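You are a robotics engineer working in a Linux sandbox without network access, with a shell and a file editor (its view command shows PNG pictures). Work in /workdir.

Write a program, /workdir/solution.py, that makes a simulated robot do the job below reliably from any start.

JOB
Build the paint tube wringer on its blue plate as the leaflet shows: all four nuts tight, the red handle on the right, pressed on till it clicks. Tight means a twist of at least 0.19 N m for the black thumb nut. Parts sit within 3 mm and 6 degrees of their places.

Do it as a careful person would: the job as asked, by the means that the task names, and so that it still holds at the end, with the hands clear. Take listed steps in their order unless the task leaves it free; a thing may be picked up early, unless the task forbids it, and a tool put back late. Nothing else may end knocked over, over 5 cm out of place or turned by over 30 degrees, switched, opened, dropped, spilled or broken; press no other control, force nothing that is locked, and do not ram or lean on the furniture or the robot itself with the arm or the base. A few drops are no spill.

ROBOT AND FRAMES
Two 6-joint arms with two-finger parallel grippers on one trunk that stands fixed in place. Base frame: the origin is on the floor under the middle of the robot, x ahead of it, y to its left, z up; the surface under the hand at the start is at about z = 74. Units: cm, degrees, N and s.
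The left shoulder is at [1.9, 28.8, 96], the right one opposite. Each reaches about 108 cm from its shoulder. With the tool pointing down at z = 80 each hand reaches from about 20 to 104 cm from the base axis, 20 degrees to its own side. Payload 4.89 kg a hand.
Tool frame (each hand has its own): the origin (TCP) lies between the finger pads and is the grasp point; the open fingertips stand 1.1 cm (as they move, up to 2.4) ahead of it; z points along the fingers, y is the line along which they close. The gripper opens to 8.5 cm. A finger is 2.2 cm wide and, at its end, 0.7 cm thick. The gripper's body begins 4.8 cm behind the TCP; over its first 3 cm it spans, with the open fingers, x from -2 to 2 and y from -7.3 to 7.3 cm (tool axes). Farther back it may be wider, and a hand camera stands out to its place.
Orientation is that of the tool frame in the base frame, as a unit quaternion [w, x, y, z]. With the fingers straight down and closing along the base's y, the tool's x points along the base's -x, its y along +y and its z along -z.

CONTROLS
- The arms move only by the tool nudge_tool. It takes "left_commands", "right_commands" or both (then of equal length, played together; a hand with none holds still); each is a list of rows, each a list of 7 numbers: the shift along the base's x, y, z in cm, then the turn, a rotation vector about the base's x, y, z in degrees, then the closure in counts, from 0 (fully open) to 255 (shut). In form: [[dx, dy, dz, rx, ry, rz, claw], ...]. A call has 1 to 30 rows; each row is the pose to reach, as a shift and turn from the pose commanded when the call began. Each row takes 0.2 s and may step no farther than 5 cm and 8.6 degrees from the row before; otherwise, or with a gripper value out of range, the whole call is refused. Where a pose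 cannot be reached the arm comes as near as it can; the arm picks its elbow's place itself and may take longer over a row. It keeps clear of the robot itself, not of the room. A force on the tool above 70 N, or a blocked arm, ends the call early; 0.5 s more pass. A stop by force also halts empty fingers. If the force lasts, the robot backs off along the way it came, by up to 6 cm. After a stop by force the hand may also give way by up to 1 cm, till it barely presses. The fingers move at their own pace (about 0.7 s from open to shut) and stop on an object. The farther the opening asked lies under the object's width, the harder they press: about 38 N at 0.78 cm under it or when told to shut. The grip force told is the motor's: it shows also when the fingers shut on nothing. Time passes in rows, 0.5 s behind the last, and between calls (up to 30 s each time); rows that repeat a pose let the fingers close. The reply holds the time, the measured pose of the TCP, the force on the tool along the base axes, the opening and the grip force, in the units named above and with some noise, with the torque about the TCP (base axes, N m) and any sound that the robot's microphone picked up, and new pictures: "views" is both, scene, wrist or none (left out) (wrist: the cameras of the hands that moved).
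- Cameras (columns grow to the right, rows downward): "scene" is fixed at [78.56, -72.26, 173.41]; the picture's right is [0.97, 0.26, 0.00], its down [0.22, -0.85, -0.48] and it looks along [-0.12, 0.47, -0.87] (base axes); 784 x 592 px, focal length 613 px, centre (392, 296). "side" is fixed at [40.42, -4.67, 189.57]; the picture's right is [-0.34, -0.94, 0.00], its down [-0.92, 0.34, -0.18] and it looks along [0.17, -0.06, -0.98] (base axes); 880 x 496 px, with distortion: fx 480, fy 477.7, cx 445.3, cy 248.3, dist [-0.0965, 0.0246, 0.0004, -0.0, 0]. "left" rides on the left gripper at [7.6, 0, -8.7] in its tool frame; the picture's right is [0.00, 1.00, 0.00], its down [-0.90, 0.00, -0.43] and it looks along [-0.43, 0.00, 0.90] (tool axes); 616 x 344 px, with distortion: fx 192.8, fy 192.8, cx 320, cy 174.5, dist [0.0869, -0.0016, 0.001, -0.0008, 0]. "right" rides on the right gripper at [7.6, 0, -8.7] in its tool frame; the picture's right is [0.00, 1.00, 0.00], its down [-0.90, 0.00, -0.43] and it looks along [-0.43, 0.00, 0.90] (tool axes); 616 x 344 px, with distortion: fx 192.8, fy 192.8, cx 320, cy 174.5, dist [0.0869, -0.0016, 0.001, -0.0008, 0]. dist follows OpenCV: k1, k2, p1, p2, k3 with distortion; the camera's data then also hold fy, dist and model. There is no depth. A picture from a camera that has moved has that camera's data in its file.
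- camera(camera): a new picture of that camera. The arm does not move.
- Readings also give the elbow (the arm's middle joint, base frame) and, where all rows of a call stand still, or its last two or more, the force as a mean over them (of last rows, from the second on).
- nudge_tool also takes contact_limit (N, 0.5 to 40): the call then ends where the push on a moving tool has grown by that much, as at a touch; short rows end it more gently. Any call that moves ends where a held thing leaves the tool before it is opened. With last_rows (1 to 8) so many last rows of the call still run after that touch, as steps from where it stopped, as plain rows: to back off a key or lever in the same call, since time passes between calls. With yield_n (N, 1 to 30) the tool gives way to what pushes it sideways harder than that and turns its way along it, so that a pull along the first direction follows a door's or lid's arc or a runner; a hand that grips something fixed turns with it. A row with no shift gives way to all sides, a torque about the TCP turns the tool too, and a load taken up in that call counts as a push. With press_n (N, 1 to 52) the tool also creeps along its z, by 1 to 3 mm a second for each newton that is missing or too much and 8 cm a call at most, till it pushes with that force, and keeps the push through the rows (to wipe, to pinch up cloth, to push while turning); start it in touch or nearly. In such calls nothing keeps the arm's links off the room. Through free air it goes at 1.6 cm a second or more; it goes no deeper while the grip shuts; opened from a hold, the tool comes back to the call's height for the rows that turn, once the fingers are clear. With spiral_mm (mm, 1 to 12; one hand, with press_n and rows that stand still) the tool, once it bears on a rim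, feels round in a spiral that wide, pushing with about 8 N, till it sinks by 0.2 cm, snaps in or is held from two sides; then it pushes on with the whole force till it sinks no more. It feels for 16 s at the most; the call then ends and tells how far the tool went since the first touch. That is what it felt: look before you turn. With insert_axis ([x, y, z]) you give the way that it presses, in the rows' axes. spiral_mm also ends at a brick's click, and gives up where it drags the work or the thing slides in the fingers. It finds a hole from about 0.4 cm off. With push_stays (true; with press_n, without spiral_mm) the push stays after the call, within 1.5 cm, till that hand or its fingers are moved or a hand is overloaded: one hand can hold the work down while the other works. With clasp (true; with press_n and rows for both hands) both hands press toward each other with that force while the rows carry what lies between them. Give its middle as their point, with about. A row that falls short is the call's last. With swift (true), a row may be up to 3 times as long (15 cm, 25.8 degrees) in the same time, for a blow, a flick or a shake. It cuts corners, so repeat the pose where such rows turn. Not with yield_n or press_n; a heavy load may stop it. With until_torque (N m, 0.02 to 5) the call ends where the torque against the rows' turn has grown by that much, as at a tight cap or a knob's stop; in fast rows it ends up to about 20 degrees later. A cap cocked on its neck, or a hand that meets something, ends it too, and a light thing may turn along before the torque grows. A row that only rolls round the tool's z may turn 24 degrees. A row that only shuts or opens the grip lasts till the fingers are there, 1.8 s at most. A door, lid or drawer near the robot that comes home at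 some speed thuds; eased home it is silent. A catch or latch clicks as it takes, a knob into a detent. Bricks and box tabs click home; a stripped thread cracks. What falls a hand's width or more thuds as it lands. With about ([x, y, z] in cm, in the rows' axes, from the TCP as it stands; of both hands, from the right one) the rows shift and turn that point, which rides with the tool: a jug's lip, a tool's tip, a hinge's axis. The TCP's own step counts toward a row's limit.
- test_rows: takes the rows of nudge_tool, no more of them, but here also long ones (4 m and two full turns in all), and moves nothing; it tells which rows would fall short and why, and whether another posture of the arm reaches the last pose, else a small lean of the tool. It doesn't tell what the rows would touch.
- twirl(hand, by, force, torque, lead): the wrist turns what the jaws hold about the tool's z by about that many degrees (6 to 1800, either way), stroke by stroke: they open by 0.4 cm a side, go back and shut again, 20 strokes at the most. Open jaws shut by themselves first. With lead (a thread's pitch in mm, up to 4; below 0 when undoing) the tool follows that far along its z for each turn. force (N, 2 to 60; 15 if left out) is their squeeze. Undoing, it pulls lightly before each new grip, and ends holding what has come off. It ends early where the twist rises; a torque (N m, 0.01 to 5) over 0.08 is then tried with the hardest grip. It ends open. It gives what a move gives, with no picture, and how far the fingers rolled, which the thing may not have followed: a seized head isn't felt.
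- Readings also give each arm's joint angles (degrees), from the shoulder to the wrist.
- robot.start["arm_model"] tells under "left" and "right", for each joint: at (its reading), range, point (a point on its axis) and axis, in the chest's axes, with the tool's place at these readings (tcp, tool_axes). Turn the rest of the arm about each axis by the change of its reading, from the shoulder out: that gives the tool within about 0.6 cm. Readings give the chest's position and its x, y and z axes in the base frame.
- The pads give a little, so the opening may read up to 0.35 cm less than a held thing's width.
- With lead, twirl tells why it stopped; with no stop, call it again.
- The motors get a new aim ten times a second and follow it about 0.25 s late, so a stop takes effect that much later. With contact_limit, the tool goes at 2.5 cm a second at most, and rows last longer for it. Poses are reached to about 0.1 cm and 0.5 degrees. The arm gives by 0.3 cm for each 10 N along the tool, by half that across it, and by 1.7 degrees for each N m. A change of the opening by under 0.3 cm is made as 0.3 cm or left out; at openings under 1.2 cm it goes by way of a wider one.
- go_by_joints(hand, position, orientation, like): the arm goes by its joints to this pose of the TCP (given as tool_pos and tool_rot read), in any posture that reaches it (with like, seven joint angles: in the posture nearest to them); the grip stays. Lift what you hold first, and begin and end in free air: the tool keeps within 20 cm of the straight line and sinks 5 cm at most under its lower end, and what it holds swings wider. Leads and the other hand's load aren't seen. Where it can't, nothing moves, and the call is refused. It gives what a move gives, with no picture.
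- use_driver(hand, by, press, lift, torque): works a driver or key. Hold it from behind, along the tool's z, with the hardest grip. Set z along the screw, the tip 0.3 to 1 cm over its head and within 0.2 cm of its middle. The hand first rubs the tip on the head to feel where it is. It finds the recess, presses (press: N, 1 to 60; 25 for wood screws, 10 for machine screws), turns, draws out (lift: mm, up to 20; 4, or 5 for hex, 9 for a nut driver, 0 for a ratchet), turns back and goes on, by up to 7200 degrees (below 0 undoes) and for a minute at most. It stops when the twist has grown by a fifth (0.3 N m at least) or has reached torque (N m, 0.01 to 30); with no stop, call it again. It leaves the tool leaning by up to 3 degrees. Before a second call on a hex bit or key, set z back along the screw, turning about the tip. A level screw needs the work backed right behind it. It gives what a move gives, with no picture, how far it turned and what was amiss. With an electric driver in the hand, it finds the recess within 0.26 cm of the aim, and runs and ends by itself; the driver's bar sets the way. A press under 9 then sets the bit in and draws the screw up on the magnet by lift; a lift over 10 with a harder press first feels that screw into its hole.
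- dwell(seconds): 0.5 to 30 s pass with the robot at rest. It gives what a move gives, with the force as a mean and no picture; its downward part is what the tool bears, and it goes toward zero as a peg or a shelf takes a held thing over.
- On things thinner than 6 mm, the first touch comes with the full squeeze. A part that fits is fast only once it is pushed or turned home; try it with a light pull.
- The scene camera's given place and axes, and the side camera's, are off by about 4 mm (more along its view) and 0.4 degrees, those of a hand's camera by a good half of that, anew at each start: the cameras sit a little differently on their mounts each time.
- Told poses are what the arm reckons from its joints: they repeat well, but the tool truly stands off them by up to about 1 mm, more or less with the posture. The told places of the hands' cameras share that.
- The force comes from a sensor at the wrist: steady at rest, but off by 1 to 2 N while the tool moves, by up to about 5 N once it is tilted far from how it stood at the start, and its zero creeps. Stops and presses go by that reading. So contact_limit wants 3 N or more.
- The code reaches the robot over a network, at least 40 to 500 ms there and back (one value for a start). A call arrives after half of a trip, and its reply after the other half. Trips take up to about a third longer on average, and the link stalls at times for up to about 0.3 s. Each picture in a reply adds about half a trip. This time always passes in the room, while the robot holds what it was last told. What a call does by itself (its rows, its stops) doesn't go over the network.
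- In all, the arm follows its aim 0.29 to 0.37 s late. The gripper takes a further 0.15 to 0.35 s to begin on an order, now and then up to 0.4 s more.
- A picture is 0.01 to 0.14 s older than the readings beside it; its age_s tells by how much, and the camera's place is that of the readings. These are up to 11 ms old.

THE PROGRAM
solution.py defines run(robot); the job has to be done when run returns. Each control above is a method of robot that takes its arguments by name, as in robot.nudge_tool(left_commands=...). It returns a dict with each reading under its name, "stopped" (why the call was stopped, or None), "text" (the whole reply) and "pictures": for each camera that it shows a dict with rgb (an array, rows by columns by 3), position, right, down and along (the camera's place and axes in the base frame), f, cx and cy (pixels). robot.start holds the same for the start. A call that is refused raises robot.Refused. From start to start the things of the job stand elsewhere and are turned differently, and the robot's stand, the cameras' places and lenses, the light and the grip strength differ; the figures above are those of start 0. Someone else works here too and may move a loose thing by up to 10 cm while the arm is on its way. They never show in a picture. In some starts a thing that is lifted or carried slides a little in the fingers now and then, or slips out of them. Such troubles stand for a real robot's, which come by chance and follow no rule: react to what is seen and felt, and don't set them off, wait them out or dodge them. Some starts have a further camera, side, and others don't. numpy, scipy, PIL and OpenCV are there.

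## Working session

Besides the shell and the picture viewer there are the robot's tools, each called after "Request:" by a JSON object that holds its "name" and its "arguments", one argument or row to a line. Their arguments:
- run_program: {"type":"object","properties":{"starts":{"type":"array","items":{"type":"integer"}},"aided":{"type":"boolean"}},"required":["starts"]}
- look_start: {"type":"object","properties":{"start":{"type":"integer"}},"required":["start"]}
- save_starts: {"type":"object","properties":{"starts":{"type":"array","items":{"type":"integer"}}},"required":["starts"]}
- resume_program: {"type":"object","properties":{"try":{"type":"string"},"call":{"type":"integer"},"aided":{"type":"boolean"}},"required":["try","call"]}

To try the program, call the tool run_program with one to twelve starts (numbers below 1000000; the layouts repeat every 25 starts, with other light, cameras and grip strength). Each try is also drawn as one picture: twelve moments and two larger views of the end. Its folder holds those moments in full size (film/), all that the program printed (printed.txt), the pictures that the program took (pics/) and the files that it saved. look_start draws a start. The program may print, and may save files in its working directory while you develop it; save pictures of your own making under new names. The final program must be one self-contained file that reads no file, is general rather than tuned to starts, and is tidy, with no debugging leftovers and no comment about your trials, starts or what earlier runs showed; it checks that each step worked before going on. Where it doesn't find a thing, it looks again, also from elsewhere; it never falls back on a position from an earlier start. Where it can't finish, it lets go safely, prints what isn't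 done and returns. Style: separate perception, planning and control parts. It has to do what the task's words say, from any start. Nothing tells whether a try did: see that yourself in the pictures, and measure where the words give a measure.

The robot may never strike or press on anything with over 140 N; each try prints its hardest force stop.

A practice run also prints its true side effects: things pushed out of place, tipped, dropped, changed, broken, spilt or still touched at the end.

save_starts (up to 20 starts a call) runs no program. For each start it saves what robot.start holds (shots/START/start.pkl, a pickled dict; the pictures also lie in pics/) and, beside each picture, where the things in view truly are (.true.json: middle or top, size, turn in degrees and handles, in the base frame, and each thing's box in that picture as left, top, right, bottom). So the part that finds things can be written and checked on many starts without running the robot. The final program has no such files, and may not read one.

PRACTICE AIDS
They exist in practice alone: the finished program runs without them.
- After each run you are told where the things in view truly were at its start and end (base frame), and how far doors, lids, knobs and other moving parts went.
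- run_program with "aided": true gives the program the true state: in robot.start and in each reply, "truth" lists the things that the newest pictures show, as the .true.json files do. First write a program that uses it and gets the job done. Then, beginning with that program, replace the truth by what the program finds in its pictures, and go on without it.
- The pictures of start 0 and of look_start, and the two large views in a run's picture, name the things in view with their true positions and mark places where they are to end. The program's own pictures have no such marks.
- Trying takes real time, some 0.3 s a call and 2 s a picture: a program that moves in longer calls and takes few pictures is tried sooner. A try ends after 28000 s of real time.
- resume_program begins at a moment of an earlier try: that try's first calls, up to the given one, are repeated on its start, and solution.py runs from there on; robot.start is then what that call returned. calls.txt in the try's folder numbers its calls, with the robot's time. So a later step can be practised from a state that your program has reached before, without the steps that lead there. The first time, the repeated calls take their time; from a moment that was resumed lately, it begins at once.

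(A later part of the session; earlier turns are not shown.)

```bash
cd /workdir; cat src/a_geometry.py src/b_parts.py
```

```text
import copy
import itertools
from dataclasses import dataclass, replace
from functools import cached_property, lru_cache

import cv2
import numpy as np
from scipy.spatial import ConvexHull
from scipy.spatial.transform import Rotation


# ======================================================================================
# Geometry (cm, degrees; a pose is a 4 x 4 matrix)
# ======================================================================================

X, Y, Z = np.eye(3)


def pose(position=(0, 0, 0), rotation=np.eye(3)):
    matrix = np.eye(4)
    matrix[:3, :3], matrix[:3, 3] = rotation, position
    return matrix


def turn(vector):
    """Rotation matrix of a rotation vector in degrees."""
    return cv2.Rodrigues(np.radians(np.asarray(vector, float)))[0]


def turn_vector(rotation):
    return Rotation.from_matrix(rotation).as_rotvec(degrees=True)


def turn_between(a, b):
    cosine = ((a[:3, :3] * b[:3, :3]).sum() - 1) / 2
    return np.degrees(np.arccos(np.clip(cosine, -1, 1)))


def swing(start, end):
    """The least rotation that takes one direction to another."""
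    return turn(unit(np.cross(start, end)) * angle_between(start, end))


def inverse(matrix):
    return pose(-matrix[:3, :3].T @ matrix[:3, 3], matrix[:3, :3].T)


def apply(matrix, points):
    return np.asarray(points, float) @ matrix[:3, :3].T + matrix[:3, 3]


def shifted(matrix, shift):
    return pose(matrix[:3, 3] + shift, matrix[:3, :3])


def nudged(matrix, step):
    """The pose shifted by step[:3] and turned about its own origin by step[3:]."""
    return pose(matrix[:3, 3] + step[:3], turn(step[3:]) @ matrix[:3, :3])


def unit(vectors):
    vectors = np.asarray(vectors, float)
    return vectors / (np.linalg.norm(vectors, axis=-1, keepdims=True) + 1e-12)


def angle_between(a, b):
    return np.degrees(np.arccos(np.clip(unit(a) @ unit(b), -1, 1)))


def heading(direction):
    return np.degrees(np.arctan2(direction[1], direction[0]))


def wrapped(angle, period=360):
    return (angle + period / 2) % period - period / 2


def box(x, y, z):
    """Corners of a box; a number stands for a range centred on zero."""
    ranges = [(-r / 2, r / 2) if np.isscalar(r) else r for r in (x, y, z)]
    return np.array(list(itertools.product(*ranges)), float)


def prism(outline, axis, low, high):
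    """Corners of a convex outline drawn out along an axis (0, 1 or 2)."""
    return np.vstack([np.insert(np.array(outline, float), axis, level, 1) for level in (low, high)])


def circle(radius, centre=(0, 0), sides=24):
    angles = np.arange(sides) * 2 * np.pi / sides
    return radius * np.c_[np.cos(angles), np.sin(angles)] + centre


def spokes_round(axis):
    """Unit vectors all round an axis."""
    first = unit(np.cross(axis, (0.3, 0.5, 0.7)))
    return circle(1, sides=20) @ np.array([first, np.cross(axis, first)])


def cylinder(radius, axis, low, high, centre=(0, 0), sides=24):
    return prism(circle(radius, centre, sides), axis, low, high)


class Solid:
    """A union of convex pieces, with points sampled along the edges that a picture shows.

    holes are (centre, normal, radius) of circles that lie in the solid's faces.
    """

    SHARP = np.cos(np.radians(35))

    def __init__(self, pieces, holes=(), spacing=0.14):
        self.pieces = [np.asarray(piece, float) for piece in pieces]
        self.holes = [(np.array(c, float), np.array(n, float), r) for c, n, r in holes]
        self.spacing = spacing
        self.hulls = [ConvexHull(piece) for piece in self.pieces]
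        self.planes = [np.unique(hull.equations.round(7), axis=0) for hull in self.hulls]
        self.corners = np.vstack(self.pieces)
        self.radius = np.linalg.norm(self.corners, axis=1).max()

    @cached_property
    def edges(self):
        """Rows of point, tangent, the normals of the two faces, and whether it is sharp."""
        samples = np.vstack([self._edge_samples(hull) for hull in self.hulls])
        samples = samples[self._is_real_edge(samples)]
        return np.vstack([samples] + [self._hole_samples(*hole) for hole in self.holes])

    @cached_property
    def probes(self):
        """Points on the corners and edges, thinned out, to test for collisions with."""
        points = np.vstack([self.corners, self.edges[:, :3]])
        return points[np.unique(np.round(points / 0.3), axis=0, return_index=True)[1]]

    def _edge_samples(self, hull):
        samples = []
        for face, neighbours in enumerate(hull.neighbors):
            for corner, other in enumerate(neighbours):
                left, right = hull.equations[[face, other], :3]
                if other < face or left @ right > 0.9999:
                    continue
                a, b = hull.points[np.delete(hull.simplices[face], corner)]
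                count = max(1, round(np.linalg.norm(b - a) / self.spacing))
                for share in (np.arange(count) + 0.5) / count:
                    samples.append([*(a + share * (b - a)), *unit(b - a), *left, *right,
                                    left @ right < self.SHARP])
        return np.array(samples)

    def _is_real_edge(self, samples):
        """False where an edge is buried in another piece or runs through a flat face."""
        angles = (np.arange(24) + 0.5) * np.pi / 12
        u, v = samples[:, 6:9], np.cross(samples[:, 3:6], samples[:, 6:9])
        ring = samples[:, None, :3] + 0.01 * (
            np.cos(angles)[:, None] * u[:, None] + np.sin(angles)[:, None] * v[:, None])
        filled = (self.distance(ring) < 0).sum(1)
        return np.where(samples[:, 12] > 0, (abs(filled - 12) > 1) & (filled < 22), filled <= 12)

    @staticmethod
    def _hole_samples(centre, normal, radius):
        spokes = spokes_round(normal)
        normals = np.tile(normal, (len(spokes), 1))
        return np.c_[centre + radius * spokes, np.cross(normal, spokes), normals, normals,
                     np.ones(len(spokes))]

    def placed(self, place):
        return [apply(place, piece) for piece in self.pieces]

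    def distance(self, points):
        """A lower bound of the distance to the solid; negative inside it."""
        return np.min([(points @ p[:, :3].T + p[:, 3]).max(-1) for p in self.planes], axis=0)

    def gap(self, points, far):
        """The least distance of any of the points, or `far` if none is nearer."""
        low, high = self.corners.min(0) - far, self.corners.max(0) + far
        near = points[((points > low) & (points < high)).all(1)]
        return min(far, self.distance(near).min()) if len(near) else far

    def hides(self, points, eye):
        """Which of the points the solid hides from the eye (all in the solid's frame)."""
        hidden = np.zeros(len(points), bool)
        for planes in self.planes:
            start = points @ planes[:, :3].T + planes[:, 3] + 0.012
            slope = (eye - points) @ planes[:, :3].T
            crossing = -start / np.where(abs(slope) < 1e-9, 1e-9, slope)
            enter = np.where(slope <= -1e-9, crossing, 0).max(1)
            leave = np.where(slope > -1e-9, crossing, 1).min(1)
            hidden |= np.maximum(enter, 0) < np.minimum(leave, 1)
        return hidden

    def visible_edges(self, eye):
        """Points and tangents of the edge samples that are seen from the eye."""
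        points, tangents, left, right, sharp = np.split(self.edges, (3, 6, 9, 12), axis=1)
        sight = unit(eye - points)
        left, right = (sight * left).sum(1), (sight * right).sum(1)
        facing = np.where(sharp[:, 0] > 0, np.maximum(left, right) > 0.03, left * right < 0)
        index = np.flatnonzero(facing)
        index = index[~self.hides(points[index], eye)]
        return points[index], tangents[index]


# ======================================================================================
# The parts, the leaflet's steps and the gripper
#
# A part's frame has its origin in the part's middle and lies as in the finished wringer:
# x away from the robot, y along the rollers to the left, z up.
# ======================================================================================

TABLE = 74.0
SIDES = (-1, 1)
HALF_TURNS = [turn(180 * axis) for axis in (X, Y, Z)]

PLATE_TOP, CHEEK_TOP, STUD_TOP = 0.8, 7.1, 9.5
ROLLER_X, STUD_SPREAD, CHEEK_Y = 1.0, 2.6, 5.3
STUDS = [(ROLLER_X + a * STUD_SPREAD, b * CHEEK_Y) for a in (1, -1) for b in (1, -1)]


def plate_solid(stud_foot):
    ramp = [(-5.56, 0.7), (-5.56, 0.85), (-1.59, 3.6), (-1.03, 3.6), (-1.03, 0.7)]
    bolts = [cylinder(0.533, 2, 0.7, 1.1, (4.9 * a, 7.9 * b), 6) for a in SIDES for b in SIDES]
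    studs = [cylinder(0.3, 2, stud_foot, STUD_TOP, centre) for centre in STUDS]
    return Solid([box(11.97, 17.96, (0, PLATE_TOP)), prism(ramp, 1, -3.4, 3.4)] + bolts + studs,
                 spacing=0.2)


def board_solid():
    rails = [box((1.2 * side, 2.0 * side), (0.9, 9.6), (0.7, 1.6)) for side in SIDES]
    return Solid([box(10.0, 20.8, (0, 0.8))] + rails, spacing=0.4)


def cradle_solid():
    forks = [box((1.8 * a, 3.8 * a), (4.9 * b, 5.7 * b), (0.7, 3.0)) for a in SIDES for b in SIDES]
    return Solid([box(9.6, 12.6, (0, 0.8))] + forks, spacing=0.4)


def cheek_solid():
    posts = [box((1.02 * side, 3.8 * side), 1.6, 6.3) for side in SIDES]
    holes = [((STUD_SPREAD * a, 0, 3.15 * b), b * Z, 0.33) for a in SIDES for b in SIDES]
    return Solid(posts + [box(2.2, 1.6, (-3.15, -2.35))], holes)


def block_solid(height, groove_below, groove_above):
    core = (0.45 * groove_below - height / 2, height / 2 - 0.45 * groove_above)
    pieces = [box(1.1, 2.4, core)]
    for side in SIDES:
        pieces.append(box((0.5 * side, 0.97 * side), 2.4, height))
        pieces += [box((0.9 * side, 1.4 * side), (0.85 * end, 1.2 * end), height) for end in SIDES]
    return Solid(pieces, spacing=0.1)


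def bar_solid():
    holes = [((STUD_SPREAD * a, 0, 0.5 * b), b * Z, 0.34) for a in SIDES for b in SIDES]
    return Solid([box(7.6, 1.6, 1.0)], holes)


def roller_solid(splined):
    pieces = [cylinder(1.15, 1, -3.9, 3.9), cylinder(0.5, 1, -6.7, 6.7)]
    return Solid(pieces + [cylinder(0.42, 1, -8.4, -6.6)] * splined)


def nut_solid():
    head, boss = cylinder(1.16, 2, -0.23, 0.65, sides=48), cylinder(0.65, 2, -0.65, -0.2)
    return Solid([head, boss], [(0.65 * side * Z, side * Z, 0.28) for side in SIDES])


def handle_solid():
    """The mouth of its bore lies at y = 2.2."""
    hub = np.vstack([cylinder(0.9, 1, 0.5, 2.2), cylinder(0.4, 1, -0.4, 0.5)])
    wing = np.array([(0, -0.1), (1.48, 0.9), (2.88, 0.22), (2.87, -2.12), (1.28, -2.18),
                     (0, -1.18)])
    wings = [prism(wing * (side, 1), 2, -0.33, 0.33) for side in SIDES]
    return Solid([hub] + wings, [((0, 2.2, 0), Y, 0.42)], spacing=0.1)


@dataclass(eq=False)
class Site:
    """Where a part can be pinched: a point, the line of closing and the width there.

    The line may turn about `axis` by the angles in `rolls`.
    """

    point: tuple
    across: np.ndarray
    width: float
    axis: np.ndarray = None
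    rolls: tuple = (0,)
    thin: bool = False  # whether a finger may pass over the part's edge when the line is turned
    keep_off: float = 0.0  # how far from the point the fingertips have to stay

    def extra_depth(self, roll):
        sag = self.thin * self.width / 2 * abs(np.sin(np.radians(roll)))
        return max(sag - 0.2, 0) - self.keep_off


@dataclass(eq=False)
class Kind:
    """A kind of thing. It goes into its seat by its first site."""

    name: str
    colour: str
    solid: Solid
    symmetries: list = ()
    sites: list = ()
    round_about: np.ndarray = None
    count: int = 1
    depth: float = 0.0  # how far the fingertips reach past the first site
    stored_at: float = 0.0  # how high above the table it is kept
    mouth: float = 0.0  # how high above the table its origin is when it begins to go in
    short: float = 0.0  # how far above its seat it stops while the fingers hold it
    leans: tuple = ()  # tilts at which it can be laid down, so that it stays or rights itself
    hop: float = 0.0  # how far above the table it may be let go

    @property
    def shallowest(self):
        """The least depth at which the fingertips still hold it."""
        return -0.45 if self.round_about is None and self.height(np.eye(3)) > 0.6 else 0.1

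    def height(self, rotation):
        """How high its origin lies when it rests on a level surface, turned so."""
        return -(self.solid.corners @ rotation[2, :3]).min()

    @cached_property
    def rests(self):
        """The ways it can lie on a table, from upright to upside down."""
        ways = [np.eye(3), *(turn(90 * axis) for axis in (X, -X, Y, -Y)), HALF_TURNS[1]]
        highest = min(3.3, 2.2 * self.height(ways[0]))
        return sorted((way for way in ways if self.height(way) <= highest), key=self.tilt)

    @cached_property
    def lays(self):
        """The ways it can be put on a table, the best first."""
        leaning = [turn(tilt * axis) for tilt in self.leans for axis in (X, -X, Y, -Y)]
        return sorted(self.rests + leaning, key=self.tilt)

    def alike(self, place):
        """The poses that look the same as this one."""
        return [place] + [place @ pose(rotation=symmetry) for symmetry in self.symmetries]

    def tilt(self, place):
        """By how much a thing turned so leans from upright."""
        ups = [twin[2, :3] for twin in self.alike(pose(rotation=place[:3, :3]))]
        if self.round_about is None:
            return min(angle_between(up, Z) for up in ups)
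        wanted = angle_between(Z, self.round_about)
        return min(abs(angle_between(up, self.round_about) - wanted) for up in ups)

    def levelled(self, place, within):
        """The pose swung onto the way of resting that it is within some degrees of, if any."""
        if self.round_about is None:
            aims = [(axis * np.sign(axis[2]), Z) for axis in place[:3, :3].T]
        else:
            axis = place[:3, :3] @ self.round_about
            aims = [(axis, unit(axis * (1, 1, 0))), (axis, Z * np.sign(axis[2]))]
        now, aim = min(aims, key=lambda pair: angle_between(*pair))
        if angle_between(now, aim) < within:
            return pose(place[:3, 3], swing(now, aim) @ place[:3, :3])
        return None


def block_sites(height):
    return [Site((0, 0, 0), Y, 2.4), Site((0, 0, 0), X, 2.8), Site((0, 0, 0), Z, height)]


PLATE = Kind("plate", "blue", plate_solid(stud_foot=0.7))
PLATE_MARKS = plate_solid(stud_foot=7.6)  # below their threads the studs mirror the plate
BOARD = Kind("board", "wood", board_solid())
CRADLE = Kind("cradle", "wood", cradle_solid(), HALF_TURNS[2:])

ALL_ROUND = range(-180, 180, 15)
ROLLER_SITES = [*(Site((0, along, 0), X, 2.3, Y, ALL_ROUND) for along in (0, -2.6, 2.6)),
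                Site((0, 0, 0), Y, 7.8, keep_off=0.85)]
CHEEK_SITES = [Site((0, 0, 1.6), X, 7.6), Site((2.4, 0, 1.6), Y, 1.6), Site((2.4, 0, 0), Z, 6.3),
               Site((2.41, 0, 0), X, 2.78), Site((2.4, 0, -1.6), Y, 1.6)]
BAR_SITES = [Site((0, 0, 0), X, 7.6)] + [Site((along, 0, 0), across, width) for along in (0, 2.6)
                                         for across, width in ((Y, 1.6), (Z, 1.0))]
NUT_SITES = [Site((0, 0, 0.2), Y, 2.4, Z, range(0, 90, 15)), Site((0, 0, 0), Z, 1.3)]
HANDLE_SITES = [Site((0, -0.9, 0), X, 5.78, Y, range(-15, 16, 3), thin=True),
                Site((0, 1.7, 0), X, 1.8, Y, ALL_ROUND), Site((2, -0.9, 0), Z, 0.66)]

CHEEK = Kind("cheek", "grey", cheek_solid(), HALF_TURNS[2:], CHEEK_SITES,
             count=2, depth=0.95, mouth=STUD_TOP + 3.15)
BRONZE = Kind("bronze block", "yellow", block_solid(1.5, False, True), HALF_TURNS[2:],
              block_sites(1.5), count=2, depth=0.5, mouth=CHEEK_TOP + 0.75)
SPACER = Kind("black spacer", "black", block_solid(2.5, True, True), HALF_TURNS,
              block_sites(2.5), count=2, depth=-0.1, mouth=CHEEK_TOP + 1.25)
WHITE = Kind("white block", "grey", block_solid(1.4, True, False), HALF_TURNS[2:],
             block_sites(1.4), count=2, mouth=CHEEK_TOP + 0.7, short=0.5)
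SILVER = Kind("silver roller", "grey", roller_solid(False), HALF_TURNS[2:], ROLLER_SITES, Y,
              depth=0.5, stored_at=1.55, mouth=CHEEK_TOP + 0.5, short=0.4)
GOLD = Kind("gold roller", "yellow", roller_solid(True), [], ROLLER_SITES, Y,
            depth=0.7, stored_at=1.55, mouth=CHEEK_TOP + 0.5)
BAR = Kind("red bar", "red", bar_solid(), HALF_TURNS, BAR_SITES,
           count=2, depth=0.3, stored_at=1.6, mouth=STUD_TOP + 0.5, hop=0.7)
NUT = Kind("thumb nut", "black", nut_solid(), [turn(90 * k * Z) for k in (1, 2, 3)], NUT_SITES, Z,
           count=4, depth=0.45, stored_at=0.3, mouth=STUD_TOP + 0.65, short=0.45,
           leans=(45,), hop=0.7)
HANDLE = Kind("red handle", "red", handle_solid(), HALF_TURNS[1:2], HANDLE_SITES,
              depth=0.6, stored_at=0.85)
PARTS = [CHEEK, BRONZE, SILVER, SPACER, GOLD, WHITE, BAR, NUT, HANDLE]


@dataclass(eq=False)
class Thing:
    kind: Kind
    place: np.ndarray
    score: float = 1.0  # how well the pictures bear it out, up to 1
    evidence: float = 0.0  # how much of them it explains, to compare its poses by

    @property
    def position(self):
        return self.place[:3, 3]

    @property
    def shape(self):
        return self.kind.solid, self.place

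    @property
    def pieces(self):
        return self.kind.solid.placed(self.place)

    def apart(self, point):
        return np.linalg.norm(self.position - point)


def leaflet_steps():
    """Each part and its seat in the plate's frame, in the leaflet's order."""
    def pair(kind, height):
        return [(kind, (ROLLER_X, side * CHEEK_Y, height)) for side in (1, -1)]

    return [*pair(CHEEK, 3.95), *pair(BRONZE, 2.35), (SILVER, (ROLLER_X, 0, 3.1)),
            *pair(SPACER, 4.35), (GOLD, (ROLLER_X, 0, 5.6)), *pair(WHITE, 6.3), *pair(BAR, 7.6),
            *[(NUT, (x, y, 8.75)) for x, y in STUDS], (HANDLE, (ROLLER_X, -9.0, 5.6))]


DOWN = np.diag([-1.0, 1.0, -1.0])
WIDEST = 8.5
CAMERA_MOUNT = pose((7.58, 0, -8.74), turn((0, -25.5, 0)) @ turn((0, 0, 90)))
WRIST = Solid([cylinder(4.3, 2, -29, -7.8, sides=8), box((3, 10), 4, (-13, -7.8)),
               box((-5.6, -3), 3.6, (-12.2, -8))], spacing=1.0)
WRIST_JOINTS = Solid([cylinder(4.5, 1, -5.5, 10, sides=8), cylinder(4.5, 0, -5.5, 19, (10, 0), 8)],
                     spacing=1.5)


def tip_ahead(opening):
    """How far the fingertips stand ahead of the TCP."""
    return np.sqrt(5.7 ** 2 - (opening / 2 - 0.55) ** 2) - 3.29


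@lru_cache
def finger_solid(opening):
    """The fingers with their links, and the palm, in the tool's frame."""
    tip = np.array([opening / 2, tip_ahead(opening)])
    knuckle, outer = circle(0.62, tip + (0.55, -5.15), 8), circle(0.62, tip + (2.55, -5.25), 8)
    outlines = [(1.1, tip + [(0, 0), (0.7, 0), (0.75, -3.75), (0, -3.75)]),
                (0.7, tip + [(0.6, -0.2), (1.12, -0.65), (1.2, -5), (0.6, -5)]),
                (1.95, np.vstack([knuckle, circle(0.7, (1.1, -8.0), 8)])),
                (1.35, np.vstack([knuckle, outer, circle(0.8, (6.9, -8.4), 8)]))]
    pieces = [prism(outline * (side, 1), 0, -half, half)
              for half, outline in outlines for side in SIDES]
    return Solid(pieces + [box(4.0, 5.0, (-9, -5.1))], spacing=0.5)


def pad_solid(opening):
    tip = tip_ahead(opening)
    return Solid([box(2.2, (side * opening / 2, side * (opening / 2 + 0.6)), (tip - 3.75, tip))
                  for side in SIDES])
```

```bash
cd /workdir; cat src/d_planning.py
```

```text
# ======================================================================================
# Planning
# ======================================================================================

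STANDOFF = 4.0
STEEPEST = 62
MARGINS, TIGHTEST = (0.34, 0.22), 0.08


class Trouble(Exception):
    """A step did not go as planned."""


class Lost(Trouble):
    """A part was not found although the whole table was searched."""


def hand_pose(position, yaw=0.0, pointing=-Z):
    """A tool pose: turned by yaw about the vertical, then swung to point as asked."""
    return pose(position, swing(-Z, pointing) @ turn(yaw * Z) @ DOWN)


def backed(tool, distance=STANDOFF):
    return tool @ pose(-distance * Z)


def lean(tool):
    return angle_between(tool[:3, 2], -Z)


PARKED = {"left": hand_pose((45, 48, TABLE + 38)), "right": hand_pose((50, -55, TABLE + 34))}


def survey_poses(side, yaw):
    """Poses from which a hand's camera sees its side of the table, lane by lane."""
    lane, poses = [(49, 0), (60, 0), (72, 0), (82, 25)], []
    for y in (20,) if side == "left" else (-13, -46):
        poses += [hand_pose((x, y, TABLE + 23), yaw, turn(-slant * Y) @ -Z) for x, slant in lane]
        lane.reverse()
    return poses


def plate_poses(plate):
    """Poses from which the right hand's camera sees the plate and its studs from all sides."""
    return [hand_pose(plate.position + offset, yaw) for offset, yaw in (
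        ((0, 0, 15), -100), ((3, -4, 13), 0), ((3, 4, 13), 0), ((0, 0, 15), 100))]


class Reach:
    """Which tool poses an arm can take, and how its wrist gets from one to another."""

    def __init__(self, start, side):
        model = start["arm_model"][side]
        points = np.array(model["point"]) + start["chest position"]
        across, wrist_axis = np.array(model["axis"])[[1, 6]]
        tcp = np.array(model["tcp"]) + start["chest position"]
        wrist = points[6] + wrist_axis * ((points[5] - points[6]) @ wrist_axis)
        self.pivot = points[0]
        self.offset = (wrist - self.pivot) @ across
        self.hand, self.forehand = np.linalg.norm(wrist - [tcp, points[5]], axis=1)
        self.stretch = sum(np.linalg.norm(np.cross(b - a, across))
                           for a, b in ((points[1], points[3]), (points[3], points[4])))

    def _wrist(self, tool):
        """The wrist's place from the pivot, the normal of the arm's plane, and the way back."""
        wrist = tool[:3, 3] - self.hand * tool[:3, 2] - self.pivot
        span = max(np.hypot(*wrist[:2]), abs(self.offset))
        across = turn((heading(wrist) - np.degrees(np.arcsin(self.offset / span))) * Z) @ Y
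        return wrist, across, unit(np.cross(across, tool[:3, 2]))

    def wrist_frame(self, tool):
        """The pose of WRIST_JOINTS."""
        wrist, across, back = self._wrist(tool)
        inward = -np.sign(self.offset) * across
        return pose(wrist + self.pivot, np.column_stack([inward, back, np.cross(inward, back)]))

    def posture(self, tool):
        """How far the elbow is from straight (cm), and the turn of the last joint."""
        wrist, across, back = self._wrist(tool)
        spare = self.stretch - np.linalg.norm(np.cross(wrist + self.forehand * back, across))
        return spare, heading(back @ tool[:3, :2])

    def allows(self, *tools, slack=1.0):
        return all(slack < spare < self.stretch - 25 and abs(twist) < 172 - 5 * slack
                   for spare, twist in map(self.posture, tools))

    def drawn_in(self, tool):
        """The pose, moved toward the arm's pivot as far as is needed to reach it."""
        inward = unit((self.pivot - tool[:3, 3]) * (1, 1, 0))
        for _ in range(20):
            if self.posture(tool)[0] < 1.0:
                tool = shifted(tool, inward)
        return tool

    def yaw(self, tool):
        """The yaw of hand_pose, counted the way that the last joint can turn."""
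        upright = swing(tool[:3, 2], -Z) @ tool[:3, :3] @ DOWN
        guess = heading(tool[:3, 3] - self.pivot) + self.posture(tool)[1]
        return guess + wrapped(heading(upright[:, 0]) - guess)

    def line(self, start, end, shift_step, turn_step):
        """Poses from start to end, no farther apart than the steps."""
        def at(share):
            between = (1 - share) * start + share * end
            return hand_pose(between[:3, 3], yaws @ (1 - share, share), between[:3, 2])

        yaws = np.array([self.yaw(start), self.yaw(end)])
        angle = 8 * max(turn_between(at(k / 8), at((k + 1) / 8)) for k in range(8))
        length = np.linalg.norm(end[:3, 3] - start[:3, 3])
        count = int(np.ceil(max(length / shift_step, angle / turn_step, 1)))
        return [at(k / count) for k in range(1, count + 1)]


@dataclass(eq=False)
class Grasp:
    """A way to hold a part. `held` is the part's pose in the tool's frame."""

    kind: Kind
    held: np.ndarray
    width: float
    fit_for_seat: bool
    spare: float  # how much farther the fingers may reach over the part
    gap: float = 0.7  # how much wider than the part they come

    @property
    def opening(self):
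        return round(min(self.width + self.gap, WIDEST), 1)

    def tool(self, place):
        return place @ inverse(self.held)

    def firmer(self, tool):
        """Deeper and wider forms of the grasp with their tool poses, down to the grasp itself."""
        for deeper, gap in itertools.product(np.linspace(self.spare, 0, 1 + round(self.spare / 0.15)),
                                             (1.2, self.gap)):
            yield (replace(self, held=shifted(self.held, -deeper * Z), gap=gap),
                   backed(tool, -deeper))

    def laying(self, rest):
        """The tool's pose that lays the part at the origin in this way; None if it can't."""
        tool = self.tool(pose(self.kind.height(rest) * Z, rest))
        if lean(tool) > STEEPEST:
            return None
        fingers = [finger_solid(round(opening, 1)).corners for opening in (self.width, self.opening)]
        lacking = max(0, 0.1 - apply(tool, np.vstack(fingers))[:, 2].min())
        tool = shifted(tool, lacking * Z)
        clear = lacking <= self.kind.hop and apply(tool, WRIST.corners)[:, 2].min() > 0.3
        return tool if clear else None

    def can_lay(self, rest):
        return self.laying(rest) is not None

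    def closed_on(self, held):
        """The grasp that results when the fingers square up a part that lies so between them."""
        x, _, z = held[:3, 3] - self.held[:3, 3]
        pitch = turn_vector(held[:3, :3] @ self.held[:3, :3].T)[1]
        return replace(self, held=nudged(self.held, np.array([x, 0, z, 0, pitch, 0])))


def grasps(thing):
    """The ways to pinch a thing with the very fingertips, each with its cost and tool pose."""
    kind, found = thing.kind, []
    for twin, site in itertools.product(kind.alike(unrolled(thing)), kind.sites):
        for roll, pitch in itertools.product(site.rolls, range(0, 360, 5)):
            frame = twin if site.axis is None else twin @ pose(rotation=turn(roll * site.axis))
            pointing = turn(pitch * site.across) @ (X if site.across is Z else -Z)
            slant = angle_between(frame[:3, :3] @ pointing, -Z)
            if slant > STEEPEST:
                continue
            cost = angle_between(pointing, -Z) + 0.7 * slant + 8 * kind.sites.index(site)
            for closing, aside in itertools.product((site.across, -site.across), (0, -0.8, 0.8)):
                straight = site is kind.sites[0] and pitch == aside == 0
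                most, least = (kind.depth, kind.depth - 0.3) if straight else (0.75, kind.shallowest)
                axes = np.column_stack([np.cross(closing, pointing), closing, pointing])
                least = max(least, 0.2) if aside else least
                ahead = least + site.extra_depth(roll) - tip_ahead(site.width)
                grip = pose(site.point + axes @ (aside, 0, ahead), axes)
                grasp = Grasp(kind, inverse(grip), site.width, straight, most - least)
                found.append((cost + 60 * abs(aside), grasp, frame @ grip))
    return found


def unrolled(thing):
    """The thing's pose; a round one is rolled so that its line of closing is level."""
    kind, rotation = thing.kind, thing.place[:3, :3]
    if kind.round_about is None:
        return thing.place
    level = np.cross(Z + 0.001 * X, rotation @ kind.round_about)
    across = rotation @ kind.sites[0].across
    roll = np.degrees(np.arctan2(np.cross(across, level) @ rotation @ kind.round_about,
                                 across @ level))
    return thing.place @ pose(rotation=turn(roll * kind.round_about))


class Planner:
    """Plans the moves of one arm among the things on the bench."""

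    def __init__(self, bench, reach, builders_reach):
        self.bench, self.reach, self.builders_reach = bench, reach, builders_reach

    def shapes(self, tool, opening, grasp=None):
        shapes = [(finger_solid(round(opening, 1)), tool), (WRIST, tool),
                  (WRIST_JOINTS, self.reach.wrist_frame(tool))]
        return shapes + ([(grasp.kind.solid, tool @ grasp.held)] if grasp else [])

    def clearance(self, tool, opening, grasp=None, without=None):
        return self.bench.clearance(self.shapes(tool, opening, grasp), without)

    def lowest(self, tool, opening, grasp=None):
        return min(apply(place, solid.corners)[:, 2].min()
                   for solid, place in self.shapes(tool, opening, grasp))

    def route(self, start, goal, opening, grasp=None):
        """Two poses by which the way to the goal leads clear of everything: up and across."""
        ends = (start, goal)
        height = max(start[2, 3], goal[2, 3])
        if np.linalg.norm(start[:2, 3] - goal[:2, 3]) > 8:
            hang = max(end[2, 3] - self.lowest(end, opening, grasp) for end in ends)
            height = max(height, self.bench.headroom + hang)
        margins = [min(0.8, self.clearance(end, opening, grasp) - 0.15) for end in ends]
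        for front, lift in itertools.product((np.inf, self.bench.plate.position[0]), (0, 2, 4, 7, 11)):
            up, over = (self.reach.drawn_in(pose((min(end[0, 3], front), end[1, 3], height + lift),
                                                 end[:3, :3])) for end in ends)
            legs = [(start, up, margins[0]), (up, over, 1.0), (over, goal, margins[1])]
            if all(self.reach.allows(tool, slack=0.2)
                   and self.clearance(tool, opening, grasp) > margin
                   for a, b, margin in legs for tool in self.reach.line(a, b, 2.0, 12)):
                return up, over
        raise Trouble("there is no clear way for the arm")

    def rings(self, thing):
        """Sets of poses from which the hand's camera sees the thing, the closest set first.

        Each maps a yaw to the pose and to the share of the thing that is hidden from there.
        """
        outward = heading(thing.position - self.reach.pivot)
        for slant, distance in itertools.product((0, 15, 30, 45), (8, 10.5, 13, 16)):
            pointing = turn(outward * Z) @ turn(-slant * Y) @ -Z
            tools = {yaw: hand_pose(thing.position - distance * pointing, outward + yaw, pointing)
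                     for yaw in range(-150, 151, 30)}
            yield {yaw: (tool, self._hidden_share(thing, tool)) for yaw, tool in tools.items()
                   if self.reach.allows(tool) and self.clearance(tool, WIDEST) > 1.5
                   and self.lowest(tool, WIDEST) > self.bench.headroom - 0.5}

    def viewpoints(self, thing, now):
        """Two poses that show the thing from different sides; none if it is out of reach."""
        yaw_now = self.reach.yaw(now) - heading(thing.position - self.reach.pivot)
        for ring in self.rings(thing):
            costs = {(a, b): 400 * (ring[a][1] + ring[b][1]) + abs(abs(a - b) - 120)
                     + 0.2 * abs(yaw_now - a) + 0.3 * abs(b)
                     for a in ring for b in ring if 90 <= abs(a - b) <= 150}
            if costs:
                return [ring[yaw][0] for yaw in min(costs, key=costs.get)]
        return []

    def seat_views(self, seat):
        """Poses above the studs from which the hand's camera looks across a cheek into a seat."""
        above = (*seat.position[:2], self.bench.level + STUD_TOP + 3)
        tools = [hand_pose(above, heading(seat.place[:3, 0]) + yaw) for yaw in (90, -90, 75, -75)]
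        return list(filter(self.reach.allows, tools))

    def overlooks(self, point):
        """Poses from which the hand's camera sees the table around a point, from three sides."""
        outward, tools = heading(point - self.reach.pivot), []
        for yaw in (-110, 0, 110):
            for back in range(0, 30, 4):
                above = np.r_[point[:2], self.bench.level + 15] - back * (turn(outward * Z) @ X)
                tool = hand_pose(above, outward + yaw)
                if self.reach.allows(tool) and self.clearance(tool, WIDEST) > 1.5:
                    tools.append(tool)
                    break
        return tools

    def _hidden_share(self, thing, tool):
        eye = apply(tool, CAMERA_MOUNT[:3, 3])
        points = apply(thing.place, 0.8 * thing.kind.solid.probes[::3])
        hidden = np.zeros(len(points), bool)
        for other in self.bench.others(thing):
            if other.apart(thing.position) < other.kind.solid.radius + 12:
                local = inverse(other.place)
                hidden |= other.kind.solid.hides(apply(local, points), apply(local, eye))
        return hidden.mean()

    def can_take(self, thing, grasp, tool, margin):
        return (self.lowest(tool, grasp.width) > self.bench.level + margin - 0.15
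                and self.reach.allows(tool, shifted(tool, 2 * Z), backed(tool))
                and not any(np.linalg.norm(tool - other) < 1 for other in self.bench.blocked)
                and self.clearance(tool, grasp.width, without=thing) > margin
                and all(self.clearance(backed(tool, back), grasp.opening) > margin
                        for back in (0, 2, STANDOFF)))

    def ways_to_take(self, thing, suits, margins=MARGINS):
        """The grasps that suit and are clear of other things, with their tool poses, best first."""
        options = [(cost + 0.02 * abs(self.reach.posture(tool)[1]), grasp, tool)
                   for cost, grasp, tool in grasps(thing) if suits(grasp)]
        options.sort(key=lambda option: option[0])
        for margin, (_, least, tool) in itertools.product(margins, options):
            if self.can_take(thing, least, tool, margin):
                yield next(way for way in least.firmer(tool)
                           if suits(way[0]) and self.can_take(thing, *way, margin - 1e-6))

    def grasp_for_seat(self, thing):
        """A grasp by which the thing can go straight into its seat, and the tool's pose."""
        return next(self.ways_to_take(thing, lambda grasp: grasp.fit_for_seat), None)

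    def grasp_to_shift(self, thing):
        """A grasp by which the thing can be set down handier, as nearly upright as can be."""
        kind = thing.kind
        for margins, rest in itertools.product((MARGINS, [TIGHTEST]), kind.lays):
            if kind.tilt(rest) < kind.tilt(thing.place) + 40:
                ways = self.ways_to_take(thing, lambda grasp: grasp.can_lay(rest), margins)
                for grasp, tool in itertools.islice(ways, 6):
                    if self.set_down_pose(grasp, tool, [rest]) is not None:
                        return replace(grasp, fit_for_seat=False), tool
        return None

    def can_right(self, thing):
        """Whether the thing stands upright or can be brought nearer to that in one go."""
        kind, tilt = thing.kind, thing.kind.tilt(thing.place)
        better = [rest for rest in kind.lays if kind.tilt(rest) < tilt - 30]
        return tilt < 80 or any(self.ways_to_take(
            thing, lambda grasp: any(map(grasp.can_lay, better)), margins=[0.4]))

    def handy_spots(self, kind, now):
        """Some bare spots of the table that the building arm reaches, near plate and hand."""
        plate = self.bench.plate.position
        spots = self.bench.free_spots(kind.solid.radius + 4.5)
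        spots = spots[(spots[:, 0] < plate[0] + 2) & (np.linalg.norm(spots - plate, axis=1) < 35)]
        ways = np.linalg.norm(spots - now[:3, 3], axis=1) + 2 * np.linalg.norm(spots - plate, axis=1)
        apart = []
        for point in spots[np.argsort(ways)]:
            if (len(apart) < 8 and all(np.linalg.norm(point - other) > 5 for other in apart)
                    and self.builders_reach.allows(hand_pose(point + 10 * Z), slack=3)):
                apart.append(point)
        return apart

    def set_down_pose(self, grasp, now, rests):
        """A tool pose that lays the held part on bare table, so that work on it can go on."""
        kind = grasp.kind
        for rest, point in itertools.product(filter(grasp.can_lay, rests), self.handy_spots(kind, now)):
            tools = [pose(point, turn(yaw * Z)) @ grasp.laying(rest) for yaw in range(0, 360, 30)]
            for tool in sorted(tools, key=lambda tool: abs(self.reach.yaw(tool) - self.reach.yaw(now))):
                if self.can_leave(grasp, tool) and self.can_right(Thing(kind, tool @ grasp.held)):
                    return tool
        return None

    def can_leave(self, grasp, tool):
        """Whether there is room to lower the held part to this pose and to let go of it."""
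        return (self.reach.allows(tool, shifted(tool, 3 * Z), backed(tool), slack=3)
                and self.clearance(shifted(tool, 0.3 * Z), grasp.opening, grasp) > 0.3
                and self.clearance(shifted(tool, 3 * Z), grasp.opening, grasp) > 1)

    def seat_pose(self, grasp, seat, now):
        """The tool's pose when the held part is in its seat."""
        tools = [grasp.tool(twin) for twin in grasp.kind.alike(seat)]
        tools = [tool for tool in tools if lean(tool) < 25 and self.reach.allows(tool)]
        if not tools:
            raise Trouble(f"the seat of the {grasp.kind.name} is out of reach")
        return min(tools, key=lambda tool: abs(self.reach.posture(tool)[1])
                   + 0.2 * abs(self.reach.yaw(tool) - self.reach.yaw(now)))
```

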